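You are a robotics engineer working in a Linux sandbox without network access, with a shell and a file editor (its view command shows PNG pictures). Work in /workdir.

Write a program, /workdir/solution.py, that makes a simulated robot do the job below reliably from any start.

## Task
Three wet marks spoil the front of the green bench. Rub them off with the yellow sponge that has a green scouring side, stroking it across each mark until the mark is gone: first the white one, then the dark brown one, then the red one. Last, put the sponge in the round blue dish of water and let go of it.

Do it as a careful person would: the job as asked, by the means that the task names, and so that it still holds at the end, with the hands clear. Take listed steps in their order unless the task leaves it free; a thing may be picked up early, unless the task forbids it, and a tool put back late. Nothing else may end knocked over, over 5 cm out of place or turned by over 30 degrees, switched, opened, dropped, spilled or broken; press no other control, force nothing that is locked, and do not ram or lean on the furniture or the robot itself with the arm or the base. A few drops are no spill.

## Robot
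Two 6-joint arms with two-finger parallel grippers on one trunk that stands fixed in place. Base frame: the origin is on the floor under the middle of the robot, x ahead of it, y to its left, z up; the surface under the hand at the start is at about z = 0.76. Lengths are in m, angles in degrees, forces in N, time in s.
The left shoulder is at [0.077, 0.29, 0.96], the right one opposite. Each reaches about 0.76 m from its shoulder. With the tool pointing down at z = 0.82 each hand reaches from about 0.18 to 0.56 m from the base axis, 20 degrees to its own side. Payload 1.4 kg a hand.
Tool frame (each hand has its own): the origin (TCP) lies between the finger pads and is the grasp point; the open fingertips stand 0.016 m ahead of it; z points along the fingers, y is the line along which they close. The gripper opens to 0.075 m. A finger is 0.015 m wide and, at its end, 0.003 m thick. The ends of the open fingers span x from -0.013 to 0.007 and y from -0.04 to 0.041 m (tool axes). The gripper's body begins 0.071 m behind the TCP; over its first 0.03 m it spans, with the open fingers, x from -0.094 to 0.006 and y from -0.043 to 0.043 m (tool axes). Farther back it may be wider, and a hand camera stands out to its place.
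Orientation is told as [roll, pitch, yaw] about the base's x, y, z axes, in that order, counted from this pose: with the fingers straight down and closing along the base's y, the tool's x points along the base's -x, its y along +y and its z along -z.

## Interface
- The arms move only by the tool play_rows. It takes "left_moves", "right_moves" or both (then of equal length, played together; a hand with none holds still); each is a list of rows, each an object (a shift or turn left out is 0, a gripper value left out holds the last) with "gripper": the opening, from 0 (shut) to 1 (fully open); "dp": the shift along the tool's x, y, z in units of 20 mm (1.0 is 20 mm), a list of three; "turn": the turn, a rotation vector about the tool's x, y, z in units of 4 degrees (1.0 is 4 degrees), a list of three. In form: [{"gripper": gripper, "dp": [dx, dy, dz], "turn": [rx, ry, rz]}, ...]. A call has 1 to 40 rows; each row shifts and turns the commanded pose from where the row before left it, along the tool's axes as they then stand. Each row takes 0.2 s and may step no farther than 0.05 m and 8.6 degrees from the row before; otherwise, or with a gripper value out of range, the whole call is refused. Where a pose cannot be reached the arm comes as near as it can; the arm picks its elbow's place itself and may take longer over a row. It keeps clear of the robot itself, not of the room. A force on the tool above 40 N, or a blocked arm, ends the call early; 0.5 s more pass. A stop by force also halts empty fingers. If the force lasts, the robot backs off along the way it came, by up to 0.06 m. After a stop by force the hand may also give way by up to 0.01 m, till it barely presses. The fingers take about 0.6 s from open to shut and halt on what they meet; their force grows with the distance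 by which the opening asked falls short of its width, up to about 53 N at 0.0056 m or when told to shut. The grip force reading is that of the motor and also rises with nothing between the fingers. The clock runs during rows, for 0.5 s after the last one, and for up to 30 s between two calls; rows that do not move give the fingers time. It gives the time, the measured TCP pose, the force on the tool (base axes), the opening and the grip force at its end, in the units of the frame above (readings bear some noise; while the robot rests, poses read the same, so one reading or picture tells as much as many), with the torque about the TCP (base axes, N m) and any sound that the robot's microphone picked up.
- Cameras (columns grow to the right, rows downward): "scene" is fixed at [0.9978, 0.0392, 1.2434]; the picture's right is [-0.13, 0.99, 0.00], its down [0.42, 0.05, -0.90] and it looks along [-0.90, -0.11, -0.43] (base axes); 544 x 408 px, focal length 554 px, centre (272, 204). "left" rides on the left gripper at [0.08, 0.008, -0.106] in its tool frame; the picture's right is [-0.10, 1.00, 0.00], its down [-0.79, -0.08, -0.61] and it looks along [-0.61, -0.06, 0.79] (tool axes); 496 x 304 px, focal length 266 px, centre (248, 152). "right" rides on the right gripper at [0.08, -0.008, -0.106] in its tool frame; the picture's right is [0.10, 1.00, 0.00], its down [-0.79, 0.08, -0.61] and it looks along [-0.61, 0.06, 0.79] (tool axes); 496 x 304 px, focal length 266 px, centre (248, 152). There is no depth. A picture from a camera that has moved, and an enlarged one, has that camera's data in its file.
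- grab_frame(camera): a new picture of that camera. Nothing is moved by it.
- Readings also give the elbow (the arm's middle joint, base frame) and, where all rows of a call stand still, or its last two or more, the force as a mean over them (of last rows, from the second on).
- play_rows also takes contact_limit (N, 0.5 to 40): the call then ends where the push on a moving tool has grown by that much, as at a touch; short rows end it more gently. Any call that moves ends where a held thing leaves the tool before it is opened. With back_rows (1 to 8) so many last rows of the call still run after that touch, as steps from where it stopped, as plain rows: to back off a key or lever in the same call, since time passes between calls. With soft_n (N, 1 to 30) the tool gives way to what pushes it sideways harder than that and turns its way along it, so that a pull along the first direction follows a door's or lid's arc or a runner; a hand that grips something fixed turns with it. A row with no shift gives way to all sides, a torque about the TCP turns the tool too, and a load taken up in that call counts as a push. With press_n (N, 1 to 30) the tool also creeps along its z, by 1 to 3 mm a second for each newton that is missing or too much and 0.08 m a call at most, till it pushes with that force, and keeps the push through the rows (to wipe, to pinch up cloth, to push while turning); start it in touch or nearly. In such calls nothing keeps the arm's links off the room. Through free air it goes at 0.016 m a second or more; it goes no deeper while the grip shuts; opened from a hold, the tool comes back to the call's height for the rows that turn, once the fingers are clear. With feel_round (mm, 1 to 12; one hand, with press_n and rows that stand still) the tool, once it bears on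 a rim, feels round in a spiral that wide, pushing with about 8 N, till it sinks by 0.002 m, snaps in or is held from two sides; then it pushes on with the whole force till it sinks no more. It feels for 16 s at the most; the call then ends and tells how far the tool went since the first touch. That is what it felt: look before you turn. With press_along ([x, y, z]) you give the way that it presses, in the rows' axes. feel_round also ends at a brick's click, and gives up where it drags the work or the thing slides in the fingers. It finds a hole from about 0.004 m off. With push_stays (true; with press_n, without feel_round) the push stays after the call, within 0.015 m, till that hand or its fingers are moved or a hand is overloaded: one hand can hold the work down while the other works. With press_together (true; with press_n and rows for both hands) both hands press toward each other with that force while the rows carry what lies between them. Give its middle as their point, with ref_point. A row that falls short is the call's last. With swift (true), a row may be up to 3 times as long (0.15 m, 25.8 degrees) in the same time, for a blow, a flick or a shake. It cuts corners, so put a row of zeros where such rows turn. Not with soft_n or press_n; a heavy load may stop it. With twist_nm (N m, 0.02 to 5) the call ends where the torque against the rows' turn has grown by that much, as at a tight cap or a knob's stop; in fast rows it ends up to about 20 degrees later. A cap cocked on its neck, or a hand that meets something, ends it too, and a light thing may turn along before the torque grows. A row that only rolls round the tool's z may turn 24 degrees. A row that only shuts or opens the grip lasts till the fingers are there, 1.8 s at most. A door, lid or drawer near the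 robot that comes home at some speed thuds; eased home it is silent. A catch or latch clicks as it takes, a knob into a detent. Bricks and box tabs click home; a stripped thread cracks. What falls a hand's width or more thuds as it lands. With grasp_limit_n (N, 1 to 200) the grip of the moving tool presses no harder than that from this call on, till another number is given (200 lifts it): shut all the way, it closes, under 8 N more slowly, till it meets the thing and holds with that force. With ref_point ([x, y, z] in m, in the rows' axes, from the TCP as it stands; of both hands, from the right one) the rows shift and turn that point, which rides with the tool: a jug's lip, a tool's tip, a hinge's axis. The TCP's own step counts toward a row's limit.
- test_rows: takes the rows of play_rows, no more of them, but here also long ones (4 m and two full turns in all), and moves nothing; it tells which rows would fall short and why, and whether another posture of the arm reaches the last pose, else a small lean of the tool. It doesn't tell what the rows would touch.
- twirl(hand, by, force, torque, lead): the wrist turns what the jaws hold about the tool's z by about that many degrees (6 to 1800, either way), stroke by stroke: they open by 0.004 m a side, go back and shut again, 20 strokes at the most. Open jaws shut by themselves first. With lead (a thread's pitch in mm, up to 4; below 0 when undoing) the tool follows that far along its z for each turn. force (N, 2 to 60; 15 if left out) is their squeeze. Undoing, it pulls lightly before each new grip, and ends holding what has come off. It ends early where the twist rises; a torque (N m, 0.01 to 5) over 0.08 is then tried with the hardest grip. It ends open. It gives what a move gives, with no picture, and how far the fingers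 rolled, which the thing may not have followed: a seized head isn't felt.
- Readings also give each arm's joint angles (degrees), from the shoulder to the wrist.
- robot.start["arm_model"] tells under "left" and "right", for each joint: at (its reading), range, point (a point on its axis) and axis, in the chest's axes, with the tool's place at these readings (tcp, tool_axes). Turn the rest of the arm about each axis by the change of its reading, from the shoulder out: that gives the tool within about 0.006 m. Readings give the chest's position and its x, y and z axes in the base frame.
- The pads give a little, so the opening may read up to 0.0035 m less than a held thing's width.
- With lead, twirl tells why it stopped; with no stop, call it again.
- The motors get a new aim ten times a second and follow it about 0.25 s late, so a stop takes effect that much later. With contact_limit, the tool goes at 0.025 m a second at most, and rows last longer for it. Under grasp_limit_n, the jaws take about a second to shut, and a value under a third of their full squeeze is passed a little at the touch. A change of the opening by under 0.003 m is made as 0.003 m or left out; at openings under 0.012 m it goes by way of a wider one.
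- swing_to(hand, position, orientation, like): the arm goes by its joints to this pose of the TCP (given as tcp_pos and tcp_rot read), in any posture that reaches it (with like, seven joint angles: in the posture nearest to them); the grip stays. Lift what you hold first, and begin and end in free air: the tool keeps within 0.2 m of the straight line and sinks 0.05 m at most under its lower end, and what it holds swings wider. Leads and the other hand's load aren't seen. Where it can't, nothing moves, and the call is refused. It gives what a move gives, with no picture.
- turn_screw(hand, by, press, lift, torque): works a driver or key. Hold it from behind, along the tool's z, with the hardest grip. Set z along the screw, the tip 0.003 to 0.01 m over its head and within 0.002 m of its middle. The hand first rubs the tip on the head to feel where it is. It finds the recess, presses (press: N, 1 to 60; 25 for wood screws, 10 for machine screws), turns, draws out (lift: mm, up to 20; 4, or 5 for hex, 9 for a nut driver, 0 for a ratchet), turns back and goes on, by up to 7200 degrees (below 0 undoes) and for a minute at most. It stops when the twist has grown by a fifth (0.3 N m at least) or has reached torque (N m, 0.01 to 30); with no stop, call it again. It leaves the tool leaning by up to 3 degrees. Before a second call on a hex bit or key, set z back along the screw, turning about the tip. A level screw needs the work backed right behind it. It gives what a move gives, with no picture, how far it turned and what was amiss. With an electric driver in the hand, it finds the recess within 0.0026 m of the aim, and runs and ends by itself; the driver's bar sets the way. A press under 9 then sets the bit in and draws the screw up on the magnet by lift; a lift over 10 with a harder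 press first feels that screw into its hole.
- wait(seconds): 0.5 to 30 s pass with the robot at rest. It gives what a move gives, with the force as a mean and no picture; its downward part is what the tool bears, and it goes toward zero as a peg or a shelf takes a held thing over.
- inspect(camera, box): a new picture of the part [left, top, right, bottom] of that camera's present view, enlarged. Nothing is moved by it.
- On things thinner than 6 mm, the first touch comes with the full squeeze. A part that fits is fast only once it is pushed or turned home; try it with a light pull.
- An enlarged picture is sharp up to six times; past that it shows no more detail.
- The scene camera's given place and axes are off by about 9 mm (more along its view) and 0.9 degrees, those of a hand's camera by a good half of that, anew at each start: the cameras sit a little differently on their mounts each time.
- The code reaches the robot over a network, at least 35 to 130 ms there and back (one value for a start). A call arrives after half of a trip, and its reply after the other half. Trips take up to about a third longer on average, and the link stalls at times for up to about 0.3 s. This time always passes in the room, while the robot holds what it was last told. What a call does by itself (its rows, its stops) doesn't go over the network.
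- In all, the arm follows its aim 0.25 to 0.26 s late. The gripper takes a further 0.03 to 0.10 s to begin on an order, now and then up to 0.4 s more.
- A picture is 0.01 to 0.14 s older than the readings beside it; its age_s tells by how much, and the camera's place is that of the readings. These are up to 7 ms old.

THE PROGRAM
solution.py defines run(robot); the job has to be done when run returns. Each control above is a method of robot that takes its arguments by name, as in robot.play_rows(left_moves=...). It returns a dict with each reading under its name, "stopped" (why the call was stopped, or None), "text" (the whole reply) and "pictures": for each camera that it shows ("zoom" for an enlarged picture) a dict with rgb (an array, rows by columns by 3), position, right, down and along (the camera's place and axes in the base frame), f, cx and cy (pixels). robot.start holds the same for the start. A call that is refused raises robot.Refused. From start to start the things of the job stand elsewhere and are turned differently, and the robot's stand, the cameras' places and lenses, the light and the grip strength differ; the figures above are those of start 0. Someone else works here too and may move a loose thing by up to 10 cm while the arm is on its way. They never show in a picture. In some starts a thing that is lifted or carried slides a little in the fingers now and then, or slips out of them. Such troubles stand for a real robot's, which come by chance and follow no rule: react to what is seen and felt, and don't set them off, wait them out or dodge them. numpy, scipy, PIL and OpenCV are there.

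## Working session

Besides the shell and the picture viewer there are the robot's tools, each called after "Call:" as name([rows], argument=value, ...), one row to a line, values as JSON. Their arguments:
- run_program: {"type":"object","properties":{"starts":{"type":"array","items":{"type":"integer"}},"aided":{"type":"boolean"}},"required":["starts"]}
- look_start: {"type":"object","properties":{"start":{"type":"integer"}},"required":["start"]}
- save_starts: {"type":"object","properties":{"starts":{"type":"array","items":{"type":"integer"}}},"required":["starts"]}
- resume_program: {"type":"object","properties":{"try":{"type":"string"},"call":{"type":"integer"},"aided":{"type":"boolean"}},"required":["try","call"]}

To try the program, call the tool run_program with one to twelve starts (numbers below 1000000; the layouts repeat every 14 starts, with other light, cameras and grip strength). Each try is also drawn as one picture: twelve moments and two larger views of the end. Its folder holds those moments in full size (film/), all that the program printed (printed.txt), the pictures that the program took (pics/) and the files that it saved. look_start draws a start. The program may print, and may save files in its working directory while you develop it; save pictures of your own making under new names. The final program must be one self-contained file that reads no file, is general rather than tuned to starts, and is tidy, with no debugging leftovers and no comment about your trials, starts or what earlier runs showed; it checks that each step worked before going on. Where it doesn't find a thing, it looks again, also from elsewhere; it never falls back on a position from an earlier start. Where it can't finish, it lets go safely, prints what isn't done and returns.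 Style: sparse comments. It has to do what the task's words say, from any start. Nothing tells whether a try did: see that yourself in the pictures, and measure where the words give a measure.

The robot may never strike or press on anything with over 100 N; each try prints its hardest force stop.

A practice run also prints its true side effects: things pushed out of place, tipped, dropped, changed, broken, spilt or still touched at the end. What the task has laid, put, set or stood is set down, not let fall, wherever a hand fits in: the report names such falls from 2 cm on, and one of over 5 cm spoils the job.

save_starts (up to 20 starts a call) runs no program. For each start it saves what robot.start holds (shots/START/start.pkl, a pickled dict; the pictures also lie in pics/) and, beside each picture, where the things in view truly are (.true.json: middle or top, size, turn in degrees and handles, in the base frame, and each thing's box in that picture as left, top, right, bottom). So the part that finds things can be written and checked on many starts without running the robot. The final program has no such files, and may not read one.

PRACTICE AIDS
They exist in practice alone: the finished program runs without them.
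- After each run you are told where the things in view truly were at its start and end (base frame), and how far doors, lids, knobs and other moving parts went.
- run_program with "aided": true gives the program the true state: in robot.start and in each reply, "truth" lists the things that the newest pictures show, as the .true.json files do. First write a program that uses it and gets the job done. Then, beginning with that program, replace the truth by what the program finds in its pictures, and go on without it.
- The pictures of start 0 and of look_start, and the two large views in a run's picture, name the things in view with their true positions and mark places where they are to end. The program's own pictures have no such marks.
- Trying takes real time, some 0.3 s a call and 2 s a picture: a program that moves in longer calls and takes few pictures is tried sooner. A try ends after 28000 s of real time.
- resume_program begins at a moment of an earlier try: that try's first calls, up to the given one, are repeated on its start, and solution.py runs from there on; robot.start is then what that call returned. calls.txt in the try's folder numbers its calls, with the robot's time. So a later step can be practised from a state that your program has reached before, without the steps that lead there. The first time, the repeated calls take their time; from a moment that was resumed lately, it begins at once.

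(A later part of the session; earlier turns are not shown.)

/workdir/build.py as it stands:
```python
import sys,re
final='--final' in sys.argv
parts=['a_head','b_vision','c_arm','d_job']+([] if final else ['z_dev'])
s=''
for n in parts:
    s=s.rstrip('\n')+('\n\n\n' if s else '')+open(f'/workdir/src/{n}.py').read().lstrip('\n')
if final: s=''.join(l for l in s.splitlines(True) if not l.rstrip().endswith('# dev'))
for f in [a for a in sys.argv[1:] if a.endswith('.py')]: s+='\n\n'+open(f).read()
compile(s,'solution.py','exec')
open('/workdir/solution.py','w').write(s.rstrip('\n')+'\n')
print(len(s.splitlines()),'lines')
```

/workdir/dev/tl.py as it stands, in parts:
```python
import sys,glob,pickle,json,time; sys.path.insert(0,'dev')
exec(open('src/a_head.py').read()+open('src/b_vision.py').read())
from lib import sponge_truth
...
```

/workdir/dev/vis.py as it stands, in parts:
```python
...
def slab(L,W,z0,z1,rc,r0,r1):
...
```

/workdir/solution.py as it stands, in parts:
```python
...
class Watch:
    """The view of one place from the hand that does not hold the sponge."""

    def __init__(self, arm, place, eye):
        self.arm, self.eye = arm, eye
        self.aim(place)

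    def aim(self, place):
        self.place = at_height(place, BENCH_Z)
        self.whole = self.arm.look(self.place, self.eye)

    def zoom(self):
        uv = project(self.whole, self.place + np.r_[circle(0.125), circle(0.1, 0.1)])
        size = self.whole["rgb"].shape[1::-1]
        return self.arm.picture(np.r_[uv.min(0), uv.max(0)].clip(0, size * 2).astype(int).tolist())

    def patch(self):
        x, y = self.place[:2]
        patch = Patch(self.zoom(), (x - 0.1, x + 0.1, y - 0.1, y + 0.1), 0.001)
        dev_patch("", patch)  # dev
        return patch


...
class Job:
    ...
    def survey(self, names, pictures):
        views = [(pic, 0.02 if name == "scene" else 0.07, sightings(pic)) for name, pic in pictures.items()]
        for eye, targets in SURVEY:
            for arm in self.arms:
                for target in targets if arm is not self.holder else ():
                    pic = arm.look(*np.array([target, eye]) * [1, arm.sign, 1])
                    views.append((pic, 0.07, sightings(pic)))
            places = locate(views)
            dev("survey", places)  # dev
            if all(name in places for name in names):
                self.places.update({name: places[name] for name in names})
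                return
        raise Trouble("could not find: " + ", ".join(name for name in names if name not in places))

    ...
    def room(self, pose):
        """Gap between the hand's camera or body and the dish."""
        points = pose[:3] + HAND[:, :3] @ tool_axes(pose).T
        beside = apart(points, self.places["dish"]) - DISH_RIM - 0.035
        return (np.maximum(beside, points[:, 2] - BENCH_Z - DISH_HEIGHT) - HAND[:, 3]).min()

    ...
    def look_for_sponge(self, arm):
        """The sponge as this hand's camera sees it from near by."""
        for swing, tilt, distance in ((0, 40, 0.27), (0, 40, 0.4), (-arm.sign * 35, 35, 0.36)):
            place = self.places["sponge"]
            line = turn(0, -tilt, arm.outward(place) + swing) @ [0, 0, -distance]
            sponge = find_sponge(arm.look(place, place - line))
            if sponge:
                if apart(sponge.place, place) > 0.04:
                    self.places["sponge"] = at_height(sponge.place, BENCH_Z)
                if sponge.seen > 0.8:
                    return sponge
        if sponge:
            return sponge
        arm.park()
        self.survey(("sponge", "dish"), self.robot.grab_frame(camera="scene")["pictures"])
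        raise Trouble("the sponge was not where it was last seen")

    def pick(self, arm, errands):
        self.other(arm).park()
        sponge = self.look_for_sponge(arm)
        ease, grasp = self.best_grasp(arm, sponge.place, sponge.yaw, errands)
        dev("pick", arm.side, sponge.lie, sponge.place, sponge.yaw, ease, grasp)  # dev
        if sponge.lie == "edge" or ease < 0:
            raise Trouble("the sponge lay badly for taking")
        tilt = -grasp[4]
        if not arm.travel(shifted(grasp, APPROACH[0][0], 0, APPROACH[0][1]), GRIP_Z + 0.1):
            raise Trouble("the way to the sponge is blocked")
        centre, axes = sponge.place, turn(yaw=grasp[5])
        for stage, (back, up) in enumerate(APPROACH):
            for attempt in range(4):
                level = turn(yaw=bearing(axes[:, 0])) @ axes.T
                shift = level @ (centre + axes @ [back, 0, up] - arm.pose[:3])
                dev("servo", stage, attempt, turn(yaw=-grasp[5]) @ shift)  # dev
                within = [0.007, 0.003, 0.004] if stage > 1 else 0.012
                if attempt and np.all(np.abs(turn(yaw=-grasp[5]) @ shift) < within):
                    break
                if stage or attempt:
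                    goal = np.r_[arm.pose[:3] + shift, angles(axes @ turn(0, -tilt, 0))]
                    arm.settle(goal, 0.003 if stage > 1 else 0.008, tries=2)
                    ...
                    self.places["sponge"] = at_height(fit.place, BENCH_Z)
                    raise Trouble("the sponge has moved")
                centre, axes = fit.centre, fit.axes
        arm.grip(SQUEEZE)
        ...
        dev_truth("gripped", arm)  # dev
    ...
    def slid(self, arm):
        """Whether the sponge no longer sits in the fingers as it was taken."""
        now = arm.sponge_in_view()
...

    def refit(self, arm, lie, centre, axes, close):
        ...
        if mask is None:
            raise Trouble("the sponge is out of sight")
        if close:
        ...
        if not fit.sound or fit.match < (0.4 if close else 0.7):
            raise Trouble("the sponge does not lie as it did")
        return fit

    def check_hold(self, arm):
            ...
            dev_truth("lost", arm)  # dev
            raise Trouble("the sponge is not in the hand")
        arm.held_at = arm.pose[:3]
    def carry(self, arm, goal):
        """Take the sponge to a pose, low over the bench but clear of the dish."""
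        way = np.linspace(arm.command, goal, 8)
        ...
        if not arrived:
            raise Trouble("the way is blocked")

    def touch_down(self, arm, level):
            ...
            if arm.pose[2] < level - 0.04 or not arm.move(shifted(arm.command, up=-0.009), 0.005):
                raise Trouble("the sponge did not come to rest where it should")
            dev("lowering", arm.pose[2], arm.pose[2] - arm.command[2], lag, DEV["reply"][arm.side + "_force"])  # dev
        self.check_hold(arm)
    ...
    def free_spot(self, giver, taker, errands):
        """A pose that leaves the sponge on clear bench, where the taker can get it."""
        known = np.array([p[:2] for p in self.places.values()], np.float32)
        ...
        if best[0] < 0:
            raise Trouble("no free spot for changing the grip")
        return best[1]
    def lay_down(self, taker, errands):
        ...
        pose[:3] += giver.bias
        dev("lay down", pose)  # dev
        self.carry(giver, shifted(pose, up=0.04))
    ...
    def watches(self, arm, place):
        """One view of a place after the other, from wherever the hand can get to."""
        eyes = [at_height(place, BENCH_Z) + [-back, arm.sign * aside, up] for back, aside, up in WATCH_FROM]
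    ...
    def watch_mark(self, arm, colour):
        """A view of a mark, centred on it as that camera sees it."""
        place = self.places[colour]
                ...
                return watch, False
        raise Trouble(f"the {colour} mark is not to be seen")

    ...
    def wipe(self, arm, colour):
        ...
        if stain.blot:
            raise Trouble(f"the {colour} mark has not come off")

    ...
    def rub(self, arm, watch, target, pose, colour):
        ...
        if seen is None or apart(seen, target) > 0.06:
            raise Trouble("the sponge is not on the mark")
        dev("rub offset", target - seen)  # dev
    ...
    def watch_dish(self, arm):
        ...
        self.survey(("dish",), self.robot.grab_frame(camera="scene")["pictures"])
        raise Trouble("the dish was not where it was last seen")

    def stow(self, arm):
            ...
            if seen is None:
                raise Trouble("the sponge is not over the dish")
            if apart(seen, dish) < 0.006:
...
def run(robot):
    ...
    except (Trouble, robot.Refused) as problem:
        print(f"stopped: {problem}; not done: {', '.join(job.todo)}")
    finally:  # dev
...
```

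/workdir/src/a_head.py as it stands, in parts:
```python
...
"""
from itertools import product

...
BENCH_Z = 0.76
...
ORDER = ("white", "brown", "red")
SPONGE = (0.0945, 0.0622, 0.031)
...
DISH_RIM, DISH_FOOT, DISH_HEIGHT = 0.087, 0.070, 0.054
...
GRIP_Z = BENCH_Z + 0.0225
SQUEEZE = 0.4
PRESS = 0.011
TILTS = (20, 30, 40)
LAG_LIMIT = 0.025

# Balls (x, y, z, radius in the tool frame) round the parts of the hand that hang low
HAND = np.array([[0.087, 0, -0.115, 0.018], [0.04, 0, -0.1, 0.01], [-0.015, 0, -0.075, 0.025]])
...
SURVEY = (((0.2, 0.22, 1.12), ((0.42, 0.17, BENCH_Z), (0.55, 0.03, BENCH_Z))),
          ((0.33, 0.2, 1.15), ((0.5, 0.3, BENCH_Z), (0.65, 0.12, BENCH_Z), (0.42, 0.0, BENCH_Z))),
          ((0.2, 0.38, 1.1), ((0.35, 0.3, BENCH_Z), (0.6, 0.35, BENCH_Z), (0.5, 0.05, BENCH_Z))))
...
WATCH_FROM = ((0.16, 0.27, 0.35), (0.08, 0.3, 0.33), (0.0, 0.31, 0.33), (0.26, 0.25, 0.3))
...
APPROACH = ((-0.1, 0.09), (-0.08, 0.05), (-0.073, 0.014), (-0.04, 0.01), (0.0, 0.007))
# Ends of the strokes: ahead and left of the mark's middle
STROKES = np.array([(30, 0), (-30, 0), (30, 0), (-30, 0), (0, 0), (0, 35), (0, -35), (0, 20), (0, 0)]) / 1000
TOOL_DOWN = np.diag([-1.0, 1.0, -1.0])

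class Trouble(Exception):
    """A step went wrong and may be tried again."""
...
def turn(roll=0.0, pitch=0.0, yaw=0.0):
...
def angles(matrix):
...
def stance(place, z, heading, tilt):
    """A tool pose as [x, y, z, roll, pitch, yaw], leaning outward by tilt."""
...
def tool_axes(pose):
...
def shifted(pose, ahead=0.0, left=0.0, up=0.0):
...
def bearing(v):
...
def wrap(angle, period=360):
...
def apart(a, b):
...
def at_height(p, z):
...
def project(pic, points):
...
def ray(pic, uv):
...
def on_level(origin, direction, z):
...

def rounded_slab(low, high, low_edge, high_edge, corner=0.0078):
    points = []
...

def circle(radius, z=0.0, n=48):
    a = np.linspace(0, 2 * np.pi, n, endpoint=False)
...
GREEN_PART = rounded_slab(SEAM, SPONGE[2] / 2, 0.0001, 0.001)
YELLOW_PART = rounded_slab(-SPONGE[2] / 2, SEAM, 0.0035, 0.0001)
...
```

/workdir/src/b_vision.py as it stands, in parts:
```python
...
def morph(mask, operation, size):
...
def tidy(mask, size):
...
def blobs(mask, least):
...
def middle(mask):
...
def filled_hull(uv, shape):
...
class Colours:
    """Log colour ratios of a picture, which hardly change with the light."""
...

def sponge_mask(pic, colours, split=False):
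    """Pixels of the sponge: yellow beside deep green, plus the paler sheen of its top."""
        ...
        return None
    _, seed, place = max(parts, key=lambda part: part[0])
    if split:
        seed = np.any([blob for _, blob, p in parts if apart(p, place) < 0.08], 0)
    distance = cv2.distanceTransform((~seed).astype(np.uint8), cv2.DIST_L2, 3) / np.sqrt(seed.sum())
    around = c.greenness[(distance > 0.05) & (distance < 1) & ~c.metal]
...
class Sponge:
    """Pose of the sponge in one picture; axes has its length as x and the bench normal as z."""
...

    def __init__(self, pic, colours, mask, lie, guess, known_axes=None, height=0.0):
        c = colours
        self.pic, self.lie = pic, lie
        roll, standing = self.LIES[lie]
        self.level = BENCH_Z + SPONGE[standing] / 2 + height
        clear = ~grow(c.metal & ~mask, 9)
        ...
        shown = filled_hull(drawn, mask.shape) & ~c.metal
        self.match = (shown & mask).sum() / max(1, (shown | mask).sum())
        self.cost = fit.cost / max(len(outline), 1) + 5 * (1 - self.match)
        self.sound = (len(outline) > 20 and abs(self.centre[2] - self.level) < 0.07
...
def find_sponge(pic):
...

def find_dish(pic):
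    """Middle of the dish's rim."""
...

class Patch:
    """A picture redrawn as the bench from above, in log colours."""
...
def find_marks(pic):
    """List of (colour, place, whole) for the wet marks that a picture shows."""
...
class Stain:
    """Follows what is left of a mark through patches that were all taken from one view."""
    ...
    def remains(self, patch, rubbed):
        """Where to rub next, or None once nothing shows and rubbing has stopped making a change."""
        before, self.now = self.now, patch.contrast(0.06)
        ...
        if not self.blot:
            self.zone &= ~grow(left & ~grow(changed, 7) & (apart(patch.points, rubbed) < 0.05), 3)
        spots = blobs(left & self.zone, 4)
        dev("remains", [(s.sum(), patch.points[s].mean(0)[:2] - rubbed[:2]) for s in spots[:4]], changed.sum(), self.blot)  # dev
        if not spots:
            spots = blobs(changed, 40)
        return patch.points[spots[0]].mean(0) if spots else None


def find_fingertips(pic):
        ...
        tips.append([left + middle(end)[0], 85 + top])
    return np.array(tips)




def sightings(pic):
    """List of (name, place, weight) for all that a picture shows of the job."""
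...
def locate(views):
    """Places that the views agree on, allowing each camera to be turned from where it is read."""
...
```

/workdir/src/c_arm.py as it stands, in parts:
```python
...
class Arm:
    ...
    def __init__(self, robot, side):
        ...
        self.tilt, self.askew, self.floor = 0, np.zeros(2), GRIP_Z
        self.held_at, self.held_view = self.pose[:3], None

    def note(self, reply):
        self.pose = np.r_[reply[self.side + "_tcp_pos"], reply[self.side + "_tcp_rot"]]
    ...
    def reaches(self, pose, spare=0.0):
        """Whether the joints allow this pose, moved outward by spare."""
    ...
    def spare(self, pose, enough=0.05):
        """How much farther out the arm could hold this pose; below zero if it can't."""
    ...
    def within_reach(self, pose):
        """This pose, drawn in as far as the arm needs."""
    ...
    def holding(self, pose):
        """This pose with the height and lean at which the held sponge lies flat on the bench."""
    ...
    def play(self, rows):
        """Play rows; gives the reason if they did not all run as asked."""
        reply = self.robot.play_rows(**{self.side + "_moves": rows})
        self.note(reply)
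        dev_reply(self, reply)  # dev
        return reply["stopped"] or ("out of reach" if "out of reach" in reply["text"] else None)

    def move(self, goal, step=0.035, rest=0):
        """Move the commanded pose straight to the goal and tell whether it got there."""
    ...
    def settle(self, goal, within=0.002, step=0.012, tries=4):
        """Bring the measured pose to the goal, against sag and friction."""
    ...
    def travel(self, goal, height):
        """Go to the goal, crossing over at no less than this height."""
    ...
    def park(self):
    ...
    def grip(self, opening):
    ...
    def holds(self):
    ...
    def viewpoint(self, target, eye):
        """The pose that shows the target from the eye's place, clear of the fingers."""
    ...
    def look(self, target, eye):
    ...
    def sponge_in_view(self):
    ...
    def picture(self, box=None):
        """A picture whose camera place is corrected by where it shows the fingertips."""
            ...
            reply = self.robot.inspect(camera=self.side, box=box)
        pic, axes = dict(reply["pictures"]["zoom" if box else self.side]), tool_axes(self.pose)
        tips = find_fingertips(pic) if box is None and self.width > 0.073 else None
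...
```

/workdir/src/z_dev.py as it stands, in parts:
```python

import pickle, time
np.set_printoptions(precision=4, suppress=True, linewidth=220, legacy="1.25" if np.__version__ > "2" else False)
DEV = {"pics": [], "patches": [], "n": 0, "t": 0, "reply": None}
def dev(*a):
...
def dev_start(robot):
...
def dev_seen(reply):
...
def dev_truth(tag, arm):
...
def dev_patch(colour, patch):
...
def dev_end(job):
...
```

View /workdir/dev/t.png

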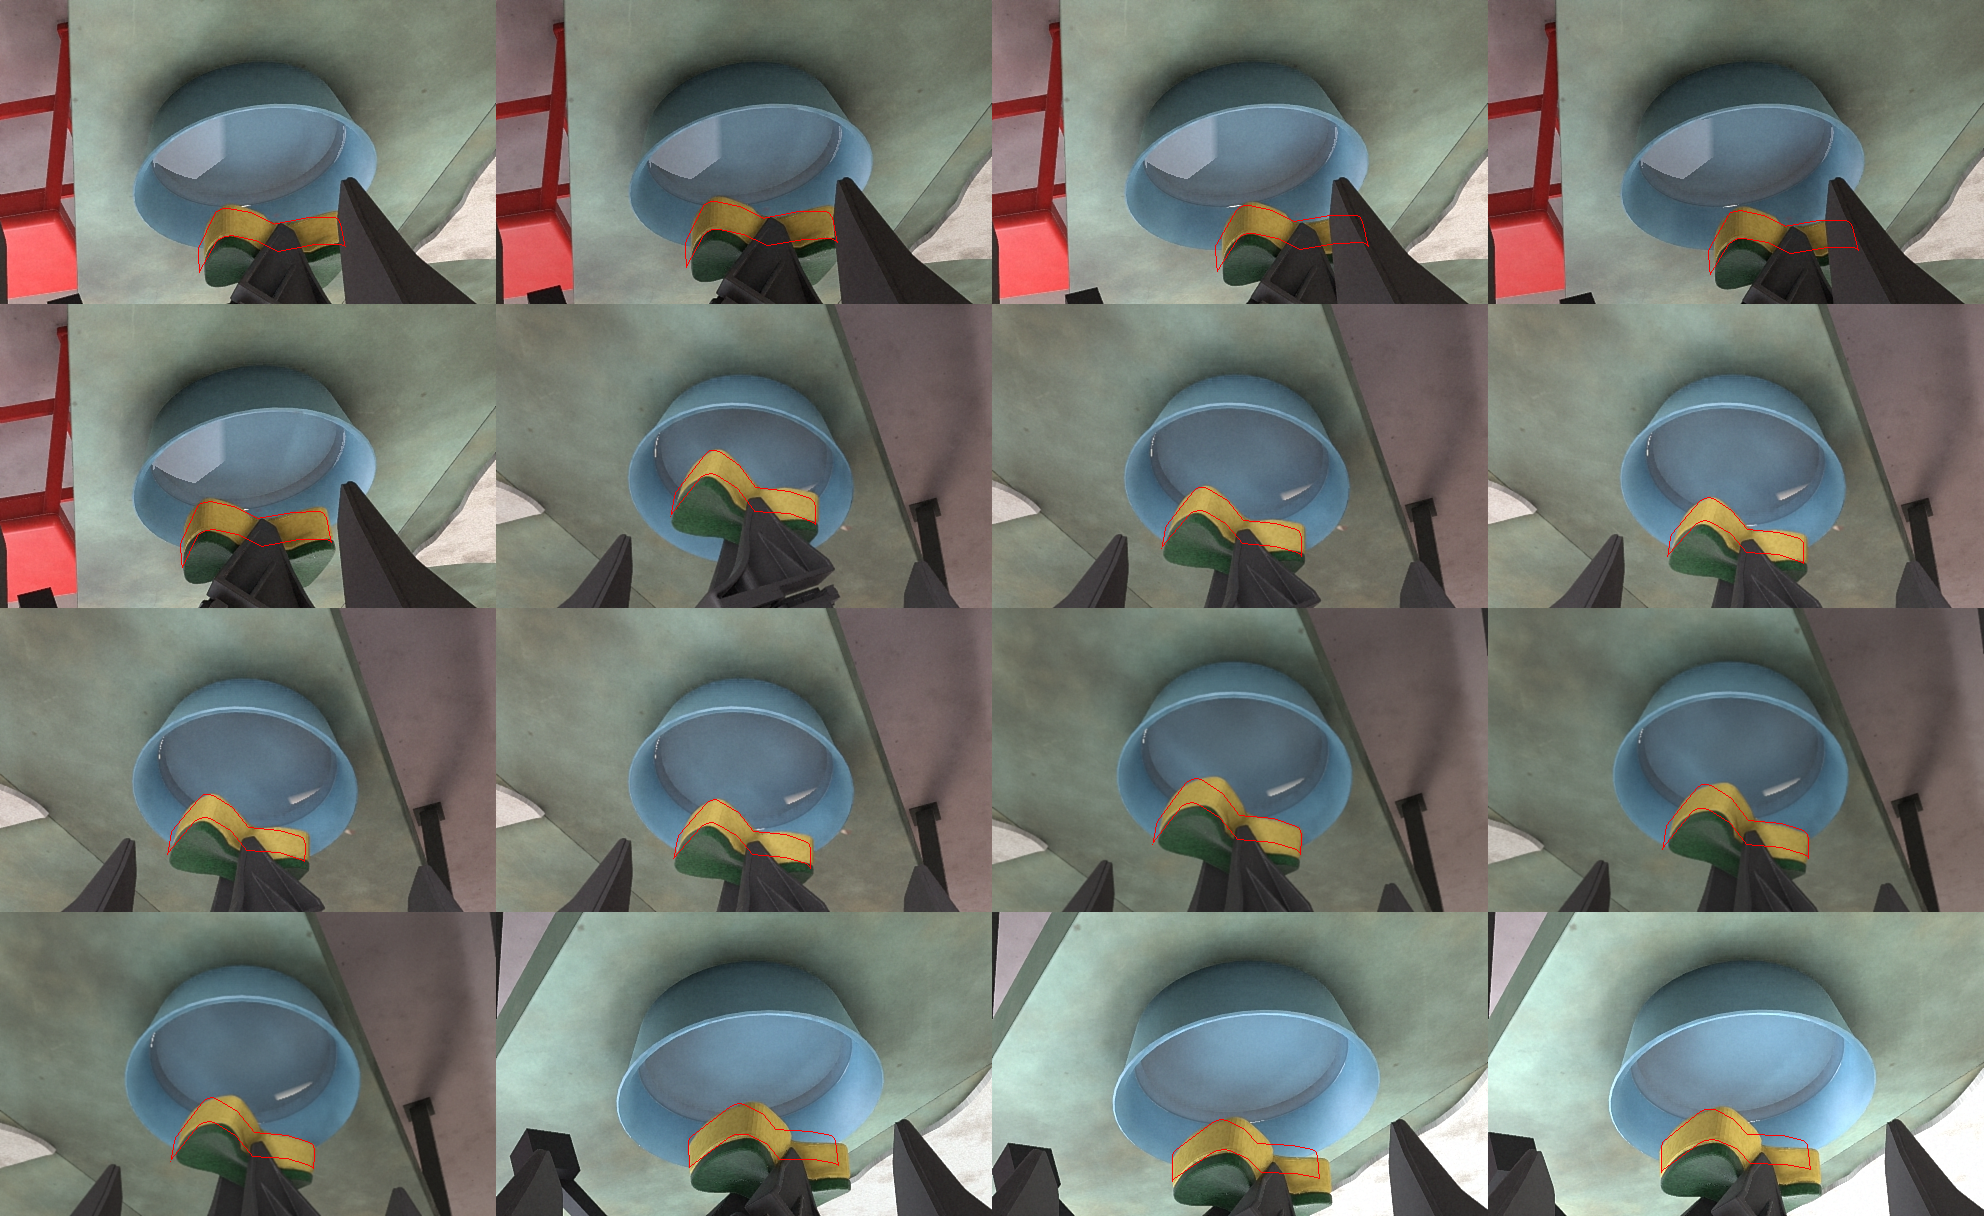

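```bash
cd /workdir && mkdir -p dev/old && cp -r src dev/old/src_010 && python - <<'E'
import re
def sub(path, old, new, count=1):
    s=open(path).read()
    assert old in s, (path, old[:60])
    open(path,'w').write(s.replace(old,new,count))
A='src/a_head.py'; B='src/b_vision.py'; C='src/c_arm.py'
sub(A,'''PRESS = 0.011
TILTS = (20, 30, 40)
LAG_LIMIT = 0.025
''','''PRESS = 0.017
TILTS = (20, 30, 40)
''')
sub(A,'''# Ends of the strokes: ahead and left of the mark's middle
STROKES = np.array([(30, 0), (-30, 0), (30, 0), (-30, 0), (0, 0), (0, 35), (0, -35), (0, 20), (0, 0)]) / 1000
''','''# Paths of the sponge, ahead and left of a spot. Its wide end comes down on the spot, since
# the pinched middle would push drops aside.
TO_AND_FRO = ((0.02, 0), (-0.03, 0), (0.028, 0), (-0.03, 0), (0.02, 0))
ALL_OVER = ((0.02, 0), (-0.028, 0), (-0.028, 0.02), (0.028, 0.02), (0.028, -0.02), (-0.028, -0.02),
            (-0.028, 0), (0.02, 0))
# First guess at how far the command must lead the hand in strokes ahead, left, back and right
LEADS = np.array([[-0.004, 0, 0, 0, 2, 0], [-0.014, 0.015, 0, 3, 5, 0],
                  [-0.028, 0, 0, 0, 7, 0], [-0.014, -0.015, 0, -3, 5, 0]])
''')
sub(A,'''def circle(radius''','''def pinched(slab):
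    """The two convex halves of a slab that is squeezed in its middle."""
    end = slab[slab[:, 0] > 0]
    half = np.r_[end, end * [0.55, 0.9, 1], end * [0, 0.5, 1]]
    return half, half * [-1, 1, 1]


def circle(radius''')
sub(B,'def sponge_mask(pic, colours, split=False):','def sponge_mask(pic, colours):')
sub(B,'''    _, seed, place = max(parts, key=lambda part: part[0])
    if split:
        seed = np.any([blob for _, blob, p in parts if apart(p, place) < 0.08], 0)
''','''    place = max(parts, key=lambda part: part[0])[2]
    seed = np.any([blob for _, blob, p in parts if apart(p, place) < 0.11], 0)
''')
sub(B,'lie, guess, known_axes=None, height=0.0):','lie, guess, known_axes=None):')
sub(B,'SPONGE[standing] / 2 + height','SPONGE[standing] / 2')
sub(B,'''        self.pic, self.lie = pic, lie
''','''        self.lie = lie
''')
sub(B,'''def find_dish(pic):''','''def find_held_sponge(pic, lie, heading, near):
    """Middle of the pinched sponge, which is held at the height of the point near."""
    c = Colours(pic)

    def lifted(uv):
        return on_level(pic["position"], ray(pic, uv), near[2])

    parts = [b for b in blobs(tidy(c.yellow, 3), 60) if apart(lifted(middle(b)), near) < 0.13]
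    if not parts:
        return None
    yellow, axes = np.any(parts, 0), turn(Sponge.LIES[lie][0], 0, heading)
    evidence = np.pad(np.where(yellow, 1, np.where(c.metal, 0, -0.5)).astype(np.float32), 60)
    place = lifted(middle(yellow))
    for _ in range(3):
        band, cover = (np.any([filled_hull(project(pic, half @ axes.T + place), yellow.shape)
                               for half in pinched(part)], 0) for part in (YELLOW_PART, GREEN_PART))
        if lie == "flat":
            band &= ~cover
        scores = cv2.matchTemplate(evidence, band.astype(np.float32), cv2.TM_CCORR)
        place = lifted(project(pic, place) + cv2.minMaxLoc(scores)[3] - 60)
    dev("held fit", place, near, round(scores.max() / max(1, band.sum()), 2))  # dev
    return place if scores.max() > 0.2 * band.sum() else None


def find_dish(pic):''')
sub(B,'''class Patch:''','''def lies_in_dish(pic, dish):
    """Whether the sponge, dark with water, shows inside the rim and nowhere else."""
    c = Colours(pic)
    inside = filled_hull(project(pic, dish + circle(DISH_RIM - 0.005)), c.blue.shape)
    wet = inside & morph(c.log[..., 1] - c.log[..., 2] > -0.01, cv2.MORPH_OPEN, 5)
    dry = sponge_mask(pic, c)
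    dev("in dish", wet.sum() / inside.sum(), None if dry is None else (dry & ~inside).sum() / inside.sum())  # dev
    return wet.sum() > 0.12 * inside.sum() and (dry is None or (dry & ~inside).sum() < 0.03 * inside.sum())


class Patch:''')
sub(B,'''        """Where to rub next, or None once nothing shows and rubbing has stopped making a change."""''',
'''        """The largest spot that is left, or None, and whether the last rubbing made a change."""''')
sub(B,'(apart(patch.points, rubbed) < 0.05), 3)','(apart(patch.points, rubbed) < 0.03), 3)')
sub(B,'''        if not spots:
            spots = blobs(changed, 40)
        return patch.points[spots[0]].mean(0) if spots else None
''','''        return patch.points[spots[0]].mean(0) if spots else None, bool(blobs(changed, 40))
''')
sub(B,'''    return np.array(tips)




''','''    return np.array(tips)


''')
sub(C,'''        reply = self.robot.play_rows(**{self.side + "_moves": rows})
''','''        try:
            reply = self.robot.play_rows(**{self.side + "_moves": rows})
        except self.robot.Refused as refusal:
            raise Trouble(f"a move was refused ({refusal})") from refusal
''')
sub(C,'''        self.held_at, self.held_view = self.pose[:3], None
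''','''        self.held_at, self.held_view = self.pose[:3], None
        self.leads = LEADS.copy()
''')
sub(A,'''def rounded_slab(''','''def overlap(a, b):
    return (a & b).sum() / max(1, (a | b).sum())


def rounded_slab(''')
sub(B,'''        self.match = (shown & mask).sum() / max(1, (shown | mask).sum())
''','''        self.match = overlap(shown, mask)
''')
E
cat > src/d_job.py <<'E'


class Watch:
    """The view of one place from the hand that does not hold the sponge."""

    def __init__(self, arm, place, eye):
        self.arm, self.eye, self.level = arm, eye, place[2]
        self.aim(place)

    def aim(self, place):
        self.place = at_height(place, BENCH_Z)
        self.whole = self.arm.look(at_height(place, self.level), self.eye)

    def zoom(self):
        uv = project(self.whole, self.place + np.r_[circle(0.125), circle(0.1, 0.1)])
        size = self.whole["rgb"].shape[1::-1]
        return self.arm.picture(np.r_[uv.min(0), uv.max(0)].clip(0, size * 2).astype(int).tolist())

    def patch(self):
        x, y = self.place[:2]
        patch = Patch(self.zoom(), (x - 0.1, x + 0.1, y - 0.1, y + 0.1), 0.001)
        dev_patch("", patch)  # dev
        return patch


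# ---------------------------------------------------------------- the job

class Job:
    def __init__(self, robot):
        self.robot = robot
        self.arms = [Arm(robot, "left"), Arm(robot, "right")]
        self.todo = list(ORDER) + ["dish"]
        self.places = {}
        self.dish_in_scene = None
        self.touched = set()
        self.holder, self.lie = None, "flat"
        self.setbacks = 0

    def other(self, arm):
        return self.arms[arm is self.arms[0]]

    def do(self):
        upset = False
        while self.todo and self.setbacks < 20:
            dev_state(self)  # dev
            try:
                if upset:
                    self.regroup()
                upset = False
                self.step()
                print("done:", self.todo.pop(0))
            except Trouble as trouble:
                dev("TROUBLE", trouble)  # dev
                print("setback:", trouble)
                upset = True
                self.setbacks += 1

    def step(self):
        if not self.places:
            self.survey(ORDER + ("sponge", "dish"))
        self.follow_dish()
        if self.todo[0] != "dish":
            self.wipe(self.hand_for_next(), self.todo[0])
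        elif not self.stowed():
            self.stow(self.hand_for_next())
            if not self.stowed():
                raise Trouble("the sponge is not in the dish")

    def regroup(self):
        holder = self.holder
        if holder and not holder.holds():
            self.places["sponge"], self.holder = at_height(holder.held_at, BENCH_Z), None
        for arm in self.arms:
            if arm is not self.holder and arm.width < 0.07:
                arm.grip(1)
            if arm.pose[2] < GRIP_Z + 0.04:
                arm.move(np.r_[arm.pose[:2], GRIP_Z + 0.06, arm.pose[3:]], step=0.012)
        if holder:
            self.other(holder).park()

    def leave(self):
        """Let go of whatever is still held and take both hands out of the way."""
        def let_go():
            if self.holder:
                self.lay_down(self.holder, [])

        def let_go_here():
            if self.holder:
                self.set_down(self.holder, self.holder.floor)

        for action in (self.regroup, let_go, let_go_here, *(arm.park for arm in self.arms)):
            with suppress(Trouble):
                action()

    # Finding things

    def scene(self):
        return self.robot.grab_frame(camera="scene")["pictures"]["scene"]

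    def survey(self, names):
        views = []
        for eye, targets in SURVEY:
            for arm in self.arms:
                for target in targets if arm is not self.holder else ():
                    pic = arm.look(*np.array([target, eye]) * [1, arm.sign, 1])
                    views.append((pic, 0.07, sightings(pic)))
            pic = self.scene()
            dev_seen({})  # dev
            places = locate(views + [(pic, 0.02, sightings(pic))])
            dev("survey", places)  # dev
            if all(name in places for name in names):
                self.places.update({name: places[name] for name in names})
                if "dish" in names:
                    self.dish_in_scene = find_dish(pic)
                return
        raise Trouble("could not find: " + ", ".join(name for name in names if name not in places))

    def follow_dish(self):
        """Take over any shift of the dish that the fixed camera shows; tells whether there was one."""
        before, seen = self.dish_in_scene, find_dish(self.scene())
        dev_seen({})  # dev
        moved = before is not None and seen is not None and apart(seen, before) > 0.015
        if moved:
            dev("dish shifted", seen - before)  # dev
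            self.places["dish"] = self.places["dish"] + seen - before
        if moved or before is None:
            self.dish_in_scene = seen
        return moved

    def look_for_sponge(self, arm):
        """The sponge as this hand's camera sees it from near by."""
        self.other(arm).park()
        for swing, tilt, distance in ((0, 40, 0.27), (0, 40, 0.4), (-arm.sign * 35, 35, 0.36)):
            place = self.places["sponge"]
            line = turn(0, -tilt, arm.outward(place) + swing) @ [0, 0, -distance]
            sponge = find_sponge(arm.look(place, place - line))
            if sponge:
                self.places["sponge"] = at_height(sponge.place, BENCH_Z)
                if sponge.seen > 0.8:
                    return sponge
        if sponge:
            return sponge
        arm.park()
        self.survey(("sponge",))
        raise Trouble("the sponge was not where it was last seen")

    # Choosing hands and poses

    def room(self, pose):
        """Gap between the hand's camera or body and the dish."""
        points = pose[:3] + HAND[:, :3] @ tool_axes(pose).T
        beside = apart(points, self.places["dish"]) - DISH_RIM - 0.035
        return (np.maximum(beside, points[:, 2] - BENCH_Z - DISH_HEIGHT) - HAND[:, 3]).min()

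    def best_stance(self, arm, name, tilt):
        """The margin of the easiest pose for holding the sponge on a place, and that pose."""
        place, best = self.places[name] + arm.bias, (-np.inf, None)
        for swing in (0, 15, -15, 30, -30, 45, -45):
            pose = stance(place, GRIP_Z, arm.outward(place) + swing, tilt)
            ease = min(arm.spare(pose), 0.05 if name == "dish" else 0.02 + self.room(pose))
            if ease > best[0] + 0.003:
                best = ease, pose
            if ease >= 0.05:
                break
        return best

    def best_grasp(self, arm, place, yaw, errands):
        """The margin of the easiest pose for taking a sponge that lies so, and that pose."""
        best = (-np.inf, None)
        for tilt in TILTS:
            later = min([self.best_stance(arm, name, tilt)[0] for name in errands], default=0.05)
            nearer = arm.outward(place) + wrap(yaw - arm.outward(place), 180)
            for heading in (nearer, nearer - 180 * np.sign(nearer - arm.outward(place))):
                pose = stance(place, GRIP_Z, heading, tilt)
                way = [shifted(pose, ahead, 0, up - APPROACH[-1][1]) for ahead, up in APPROACH]
                ease = min(min(arm.spare(p), 0.02 + self.room(p)) for p in way)
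                score = ease + min(later, 0.05) - (ease < 0.01)
                if score > best[0] + 0.005:
                    best = score, ease, pose
        return best[1:]

    def share_out(self, sponge=None):
        """Which hand takes the sponge up and to each place still to do, with few changes of hands."""
        def strain(arm, name):
            if name == "sponge":
                ease = self.best_grasp(arm, sponge.place, sponge.yaw, [])[0]
            else:
                ease = max(self.best_stance(arm, name, tilt)[0] for tilt in TILTS)
            return 35 * (0.05 - ease) + 10 * (ease < 0.005)

        names = (["sponge"] if sponge else []) + self.todo
        strains = {(arm, name): strain(arm, name) for arm in self.arms for name in names}

        def cost(hands):
            chain = hands if sponge else (self.holder,) + hands
            changes = sum(1 - 0.1 * k for k in range(1, len(chain)) if chain[k] is not chain[k - 1])
            return changes + sum(strains[pair] for pair in zip(hands, names))

        hands = min(product(self.arms, repeat=len(names)), key=cost)
        dev("share", [(n, h.side, round(strains[h, n], 2), round(strains[self.other(h), n], 2)) for h, n in zip(hands, names)])  # dev
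        return dict(zip(names, hands))

    def hand_for_next(self):
        """The hand for the next place, with the sponge well in it."""
        if not self.holder:
            self.take(min(self.arms, key=lambda arm: apart(arm.base, self.places["sponge"])))
        hands, name = self.share_out(), self.todo[0]
        arm = hands[name]
        if self.holder is not arm or self.best_stance(arm, name, arm.tilt)[0] < 0 or self.slid(arm):
            self.lay_down(arm, [name for name in self.todo if hands[name] is arm])
            self.take(arm)
        if self.holder is not arm:
            raise Trouble("the sponge did not change hands")
        return arm

    # Taking and leaving the sponge

    def take(self, looker):
        sponge = self.look_for_sponge(looker)
        hands = self.share_out(sponge)
        arm = hands["sponge"]
        if arm is not looker:
            sponge = self.look_for_sponge(arm)
        errands = [name for name in self.todo if hands[name] is arm]
        ease, grasp = self.best_grasp(arm, sponge.place, sponge.yaw, errands)
        dev("pick", arm.side, sponge.lie, sponge.place, sponge.yaw, ease, grasp)  # dev
        if sponge.lie == "edge" or ease < 0:
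            self.nudge(arm, sponge)
            raise Trouble("the sponge lay badly for taking")
        self.approach(arm, sponge, grasp)
        arm.grip(SQUEEZE)
        arm.tilt, arm.floor, arm.held_at = -grasp[4], arm.pose[2], arm.pose[:3]
        arm.askew = arm.pose[3:5] - grasp[3:5]
        self.holder, self.lie = arm, sponge.lie
        dev_truth("gripped", arm)  # dev
        arm.held_view = arm.sponge_in_view()
        arm.move(shifted(arm.command, up=0.045), step=0.012)
        self.check_hold(arm)

    def nudge(self, arm, sponge):
        """Push over a sponge that stands on edge, or draw round one that lies across the arm's reach."""
        along, across = turn(yaw=sponge.yaw).T[:2]
        outward = sponge.place - arm.base
        along, across = np.copysign(1, -along @ outward) * along, np.copysign(1, across @ outward) * across
        if sponge.lie == "edge":
            start, z = sponge.place + 0.055 * across, BENCH_Z + 0.06
        else:
            start, z = sponge.place + 0.03 * along + 0.065 * across, GRIP_Z + 0.005
        poses = [stance(start, z, arm.outward(start), tilt) for tilt in TILTS]
        pose = next((p for p in poses if arm.reaches(shifted(p, up=0.05), 0.005)), None)
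        if pose is None or apart(start, self.places["dish"]) < DISH_RIM + 0.03:
            raise Trouble("the sponge is out of reach")
        arm.grip(0)
        arm.travel(shifted(pose, up=0.05), z + 0.08)
        arm.settle(pose, 0.005, tries=3)
        arm.move(arm.command - np.r_[0.085 * across, 0, 0, 0], step=0.008)
        arm.move(shifted(arm.command, up=0.07), step=0.012)

    def approach(self, arm, sponge, grasp):
        """Bring the open fingers round the sponge, steering by the hand's camera."""
        if not arm.travel(shifted(grasp, APPROACH[0][0], 0, APPROACH[0][1]), GRIP_Z + 0.1):
            raise Trouble("the way to the sponge is blocked")
        centre, axes = sponge.place, turn(yaw=grasp[5])
        for stage, (ahead, up) in enumerate(APPROACH):
            close = stage > 1
            for attempt in range(4):
                level = turn(yaw=bearing(axes[:, 0])) @ axes.T
                shift = level @ (centre + axes @ [ahead, 0, up] - arm.pose[:3])
                dev("servo", stage, attempt, turn(yaw=-grasp[5]) @ shift)  # dev
                within = [0.007, 0.003, 0.004] if close else 0.012
                if attempt and np.all(np.abs(turn(yaw=-grasp[5]) @ shift) < within):
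                    break
                if stage or attempt:
                    goal = np.r_[arm.pose[:3] + shift, angles(axes @ turn(0, grasp[4], 0))]
                    arm.settle(goal, 0.003 if close else 0.008, tries=2)
                fit = self.refit(arm, sponge.lie, centre, axes, close)
                if apart(fit.centre, centre) > (0.025 if stage else 0.06):
                    self.places["sponge"] = at_height(fit.place, BENCH_Z)
                    raise Trouble("the sponge has moved")
                centre, axes = fit.centre, fit.axes

    def refit(self, arm, lie, centre, axes, close):
        pic = arm.picture()
        colours = Colours(pic)
        mask = sponge_mask(pic, colours)
        if mask is None:
            raise Trouble("the sponge is out of sight")
        if close:
            fit = Sponge(pic, colours, mask, lie, (centre, 0), known_axes=axes)
        else:
            fit = Sponge(pic, colours, mask, lie, (centre, bearing(axes[:, 0])))
        dev("refit", fit.centre, angles(fit.axes), round(fit.match, 2), round(fit.seen, 2), round(fit.cost, 2), fit.sound)  # dev
        if not fit.sound or fit.match < (0.4 if close else 0.7):
            raise Trouble("the sponge does not lie as it did")
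        return fit

    def check_hold(self, arm):
        if not arm.holds():
            dev_truth("lost", arm)  # dev
            raise Trouble("the sponge is not in the hand")
        arm.held_at = arm.pose[:3]

    def slid(self, arm):
        """Whether the sponge no longer sits in the fingers as it was taken."""
        same = overlap(arm.sponge_in_view(), arm.held_view)
        dev("overlap", round(same, 2), arm.squeeze, arm.width)  # dev
        return same < 0.5 or arm.squeeze < 5

    def carry(self, arm, goal):
        """Take the sponge to a pose, low over the bench but clear of the dish."""
        way = np.linspace(arm.command, goal, 8)
        near = any(apart(p, self.places["dish"]) < 0.17 or self.room(p) < 0.02 for p in way)
        arrived = arm.travel(goal, arm.floor + (0.085 if near else 0.045))
        self.check_hold(arm)
        if not arrived:
            raise Trouble("the way is blocked")

    def touch_down(self, arm, level):
        """Lower the sponge till the hand stops following; gives the hand's lag in free air."""
        arm.move(shifted(arm.command, up=level + 0.016 - arm.pose[2]), step=0.006)
        lag = arm.pose[2] - arm.command[2]
        while arm.pose[2] - arm.command[2] < lag + 0.007:
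            self.check_hold(arm)
            lag = min(lag, arm.pose[2] - arm.command[2])
            if arm.pose[2] < level - 0.04 or not arm.move(shifted(arm.command, up=-0.008), step=0.005):
                raise Trouble("the sponge did not come to rest where it should")
            dev("lowering", arm.pose[2], arm.pose[2] - arm.command[2], lag, DEV["reply"][arm.side + "_force"])  # dev
        self.check_hold(arm)
        dev_truth("touch", arm)  # dev
        if arm.pose[2] > level + 0.025:
            raise Trouble("something is under the sponge")
        return lag

    def set_down(self, arm, level):
        for _ in range(3):
            self.touch_down(arm, level)
            # The joints' slack is taken up before opening, or a finger would swerve into the sponge
            rest = arm.pose[2]
            while arm.pose[2] < rest + 0.003 and arm.command[2] < rest + 0.03:
                if not arm.move(shifted(arm.command, up=0.005), step=0.005):
                    break
            self.check_hold(arm)
            dev_truth("release", arm)  # dev
            arm.grip(1)
            self.places["sponge"], self.holder = at_height(arm.pose[:3] - arm.bias, BENCH_Z), None
            low, views = arm.command, []
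            for up in (0.03, 0.055):
                arm.move(shifted(low, up=up), step=0.006)
                views.append(arm.sponge_in_view())
            dev("left behind", overlap(*views), [v.sum() for v in views], (arm.pose - low)[:3])  # dev
            if views[1].sum() < 3000 or overlap(*views) < 0.7:
                break
            arm.move(shifted(low, up=-0.01), step=0.006)
            arm.grip(SQUEEZE)
            self.holder = arm
            arm.move(shifted(low, up=0.02), step=0.006)
        else:
            raise Trouble("the sponge clings to a finger")
        arm.move(shifted(low, up=0.1), step=0.015)

    def free_spot(self, giver, taker, errands):
        """A pose that leaves the sponge on clear bench, where the taker can get it."""
        known = np.array([p[:2] for p in self.places.values()], np.float32)
        marks = [self.places[name] for name in self.todo[:-1]]
        low, high = known.min(0) - 0.03, known.max(0) + 0.03
        spots = [np.array([x, y, BENCH_Z]) for x in np.arange(low[0], high[0], 0.02)
                 for y in np.arange(low[1], high[1], 0.02)
                 if cv2.pointPolygonTest(cv2.convexHull(known), (x, y), True) > -0.025]
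        spots = [p for p in spots if apart(p, self.places["dish"]) > 0.175]
        spots.sort(key=lambda p: max(apart(p, giver.base), apart(p, taker.base)))
        best = (-np.inf, None)
        for spot, swing in product(spots, (0, 20, -20, 40, -40)):
            heading = (giver.outward(spot) + taker.outward(spot)) / 2 + swing
            pose = stance(spot, GRIP_Z, heading, giver.tilt)
            lane = [shifted(pose, ahead) for ahead in (0.02, -0.02, -0.07)]
            ease = min([apart(p, mark) - 0.055 for p in lane for mark in marks] + [0.02 + self.room(pose)])
            if ease > best[0]:
                ease = min(ease, giver.spare(shifted(pose, up=0.05)))
            if ease > best[0]:
                ease = min(ease, self.best_grasp(taker, spot, heading, errands)[0])
            if ease > best[0]:
                best = ease, pose
            if ease > 0.035:
                break
        if best[0] < 0:
            raise Trouble("no free spot for changing the grip")
        return best[1]

    def lay_down(self, taker, errands):
        giver = self.holder
        self.other(giver).park()
        pose = giver.holding(self.free_spot(giver, taker, errands))
        pose[:3] += giver.bias
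        dev("lay down", pose)  # dev
        self.carry(giver, shifted(pose, up=0.04))
        giver.settle(shifted(pose, up=0.04), 0.006, tries=2)
        self.set_down(giver, giver.floor)

    # Steering the sponge by the other hand's camera

    def watches(self, arm, place):
        """One view of a place after the other, from wherever the hand can get to."""
        eyes = [at_height(place, BENCH_Z) + [-back, arm.sign * aside, up] for back, aside, up in WATCH_FROM]
        eyes = [eye for eye in eyes if arm.spare(arm.viewpoint(place, eye), 0.03) > 0.02
                and arm.reaches(arm.viewpoint(place, eye), -0.03)] or eyes
        for eye in np.roll(eyes, -(self.setbacks // 3), axis=0):
            yield Watch(arm, place, eye)

    def miss(self, arm, pic, target):
        """The level shift that would bring the held sponge over a place of this picture."""
        self.check_hold(arm)
        level = BENCH_Z + SPONGE[2] / 2 + max(0, arm.pose[2] - arm.floor - 0.003)
        seen = find_held_sponge(pic, self.lie, arm.pose[5], at_height(target, level))
        if seen is None:
            raise Trouble("the sponge is not to be seen in the hand")
        dev("miss", turn(yaw=-arm.pose[5]) @ (target - seen))  # dev
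        return np.r_[(target - seen)[:2], 0, 0, 0, 0]

    def line_up(self, arm, watch, target, hover):
        for _ in range(4):
            miss = self.miss(arm, watch.zoom(), target)
            if np.linalg.norm(miss) < 0.006:
                break
            goal = np.r_[(arm.pose + miss)[:2], hover[2:]]
            arm.settle(arm.within_reach(goal), 0.004, tries=2)
        return np.linalg.norm(miss)

    # Wiping

    def watch_mark(self, arm, colour):
        """A view of a mark, centred on it as that camera sees it."""
        place = self.places[colour]
        for watch in self.watches(arm, place):
            for _ in range(3):
                seen = [p for name, p, _ in find_marks(watch.whole) if name == colour and apart(p, place) < 0.12]
                if not seen:
                    break
                found = min(seen, key=lambda p: apart(p, place))
                if apart(found, watch.place) < 0.035:
                    watch.place = found
                    return watch
                watch.aim(found)
            if colour in self.touched:
                return watch
        raise Trouble(f"the {colour} mark is not to be seen")

    def wipe(self, arm, colour):
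        pose = arm.holding(self.best_stance(arm, colour, arm.tilt)[1])
        aside = shifted(pose, -0.045, arm.sign * 0.065, 0.08)
        self.carry(arm, aside)
        watch = self.watch_mark(self.other(arm), colour)
        others = [self.places[name] - self.places[colour] + watch.place for name in self.todo[1:-1]]
        stain = Stain(watch.patch(), watch.place, others, colour not in self.touched)
        spot, blind_rounds = watch.place, 0
        for _ in range(10):
            blind = spot is None
            blind_rounds += blind
            spot = watch.place if blind else spot
            path = self.path(colour, pose[5], spot - watch.place, ALL_OVER if blind else TO_AND_FRO)
            self.rub(arm, watch, pose, colour, path)
            self.carry(arm, aside)
            spot, changed = stain.remains(watch.patch(), spot)
            if spot is None and blind and (not changed or blind_rounds > 2):
                return
            if self.follow_dish() and self.room(pose) < -0.02:
                raise Trouble("the dish is in the way")
        if stain.blot:
            raise Trouble(f"the {colour} mark has not come off")

    def path(self, colour, heading, spot, pattern):
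        """A pattern about a spot, as shifts from the mark, kept off the dish and the marks to come."""
        def clear(shift):
            for name in self.todo[1:]:
                offset = np.abs(turn(yaw=-heading) @ (self.places[name] - self.places[colour] - shift))
                gap = np.linalg.norm(np.maximum(offset - np.array(SPONGE) / 2, 0)[:2])
                if gap < (DISH_RIM if name == "dish" else 0.038):
                    return False
            return np.linalg.norm(shift) < 0.095

        def farthest(start, end):
            return next(filter(clear, np.linspace(end, start, 12)), start)

        spot = farthest(np.zeros(3), spot)
        points = [farthest(spot, spot + turn(yaw=heading) @ [*end, 0]) for end in pattern]
        return points if apart(points[0], spot) > 0.008 else points[1:]

    def rub(self, arm, watch, pose, colour, path):
        """Set the sponge on a path and stroke along it. The pose for the mark is corrected in place."""
        landing = np.r_[path[0], 0, 0, 0]
        hover = shifted(pose, up=0.035) + landing
        self.carry(arm, hover)
        self.line_up(arm, watch, watch.place + path[0], hover)
        self.touched.add(colour)
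        lag = self.touch_down(arm, arm.floor)
        arm.floor = arm.pose[2]
        miss = self.miss(arm, watch.zoom(), watch.place + path[0])
        if np.linalg.norm(miss) > 0.06:
            raise Trouble("the sponge is not on the mark")
        pose[:3] = (arm.pose + miss - landing)[:3]
        arm.bias = at_height(pose[:3] - self.places[colour], 0)
        pressed = shifted(pose, up=-lag - PRESS)
        arm.move(np.r_[arm.command[:2], pressed[2], arm.command[3:]], step=0.004, rest=4)
        for start, end in zip(path, path[1:]):
            if apart(start, end) > 0.005 and not self.stroke(arm, pressed + np.r_[end, 0, 0, 0], end - start):
                pressed[2] += 0.003
        arm.move(np.r_[arm.pose[:2], arm.floor + 0.04, pose[3:]], step=0.012)
        self.check_hold(arm)

    def stroke(self, arm, goal, way):
        """One stroke, leading by as much as friction has held the hand back that way before."""
        kind = round((bearing(way) - goal[5]) / 90) % 4
        lead = arm.leads[kind]
        ran = arm.move(arm.within_reach(shifted(goal, *lead[:2]) + np.r_[0, 0, 0, lead[3:]]), step=0.01)
        self.check_hold(arm)
        dev("stroke", kind, turn(yaw=-goal[5]) @ (arm.pose - goal)[:3], arm.pose[3:] - goal[3:], lead, arm.squeeze, DEV["reply"][arm.side + "_force"], ran)  # dev
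        if ran:
            behind = np.r_[turn(yaw=-goal[5]) @ (arm.command - arm.pose)[:3], (arm.command - arm.pose)[3:]]
            span = np.array([0.012, 0.012, 0, 2, 2, 0])
            lead[:] = (0.3 * lead + 0.7 * behind).clip(LEADS[kind] - span, LEADS[kind] + span)
        return ran

    # Putting the sponge away

    def watch_dish(self, arm):
        for watch in self.watches(arm, self.places["dish"] + [0, 0, 0.04]):
            for _ in range(3):
                found = find_dish(watch.whole)
                if found is None:
                    break
                if apart(found, watch.place) < 0.04:
                    watch.place = at_height(found, BENCH_Z)
                    return watch, found
                watch.aim(found)
        self.survey(("dish",))
        raise Trouble("the dish was not where it was last seen")

    def stow(self, arm):
        self.other(arm).park()
        hover = shifted(arm.holding(self.best_stance(arm, "dish", arm.tilt)[1]), up=0.08)
        self.carry(arm, shifted(hover, up=0.005))
        if self.follow_dish():
            raise Trouble("the dish has moved")
        watch, dish = self.watch_dish(self.other(arm))
        arm.settle(hover, 0.004, tries=2)
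        closer = find_dish(watch.zoom())
        dish = dish if closer is None else closer
        off = self.line_up(arm, watch, dish, hover)
        dev_truth("hover", arm)  # dev
        self.places["dish"] = at_height(arm.pose[:3] - arm.bias, BENCH_Z)
        if off > 0.015 or self.follow_dish():
            raise Trouble("the sponge is not over the dish")
        self.set_down(arm, arm.floor + 0.007)

    def stowed(self):
        """Whether the sponge lies in the dish, out of the hands."""
        if self.holder or apart(self.places["sponge"], self.places["dish"]) > 0.15:
            return False
        nearer = min(self.arms, key=lambda arm: apart(arm.pose, self.places["dish"]))
        nearer.park()
        watch, dish = self.watch_dish(self.other(nearer))
        return lies_in_dish(watch.zoom(), dish)


def run(robot):
    dev_start(robot)  # dev
    job = Job(robot)
    try:  # dev
        job.do()  # dev
        job.leave()  # dev
    finally:  # dev
        dev_end(job)  # dev
    return print("not done:", job.todo) if job.todo else None  # dev
    job.do()
    job.leave()
    if job.todo:
        print("not done:", ", ".join(job.todo))
E
sed -i 's/^from itertools import product/from contextlib import suppress\nfrom itertools import product/' src/a_head.py
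cat >> src/z_dev.py <<'E'
def dev_state(job):
    a=lambda v: v.tolist() if isinstance(v,np.ndarray) else v
    st={"todo":job.todo,"places":{k:a(v) for k,v in job.places.items()},"dish_in_scene":a(job.dish_in_scene),"touched":sorted(job.touched),"holder":job.holder and job.holder.side,"lie":job.lie,
        "arms":[{k:a(getattr(m,k)) for k in ("command","pose","width","squeeze","bias","tilt","askew","floor","held_at","leads")}|{"tips":[a(t) for t in m.tips]} for m in job.arms]}
    open("states.txt","a").write(f"{DEV['n']} {json.dumps(st, default=float)}\n")
E
sed -i 's/^import pickle, time/import pickle, time, json/' src/z_dev.py
python build.py && python -m pyflakes solution.py 2>/dev/null
```

```text
1310 lines
```

```bash
cd /workdir && cat > dev/ed.py <<'E'
def sub(path, old, new, count=1):
    s=open('/workdir/src/'+path+'.py').read()
    assert old in s, (path, old[:80])
    open('/workdir/src/'+path+'.py','w').write(s.replace(old,new,count))
E
python - <<'E'
import sys; sys.path.insert(0,'dev')
from ed import sub
sub('d_job','''        for _ in range(4):
            miss = self.miss(arm, watch.zoom(), target)
            if np.linalg.norm(miss) < 0.006:
                break
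            goal = np.r_[(arm.pose + miss)[:2], hover[2:]]
            arm.settle(arm.within_reach(goal), 0.004, tries=2)
        return np.linalg.norm(miss)
''','''        """Bring the hovering sponge over a watched place; gives the shift that is still missing."""
        for attempt in range(4):
            miss = self.miss(arm, watch.zoom(), target)
            if np.linalg.norm(miss) < 0.006 or attempt == 3:
                return miss
            goal = np.r_[(arm.pose + miss)[:2], hover[2:]]
            arm.settle(arm.within_reach(goal), 0.004, tries=2)
''')
sub('d_job','''        off = self.line_up(arm, watch, dish, hover)''','''        miss = self.line_up(arm, watch, dish, hover)''')
sub('d_job','''at_height(arm.pose[:3] - arm.bias, BENCH_Z)
        if off > 0.015 or''','''at_height((arm.pose + miss)[:3] - arm.bias, BENCH_Z)
        if np.linalg.norm(miss) > 0.015 or''')
E
python build.py; nproc
```

```text
1310 lines
2
```

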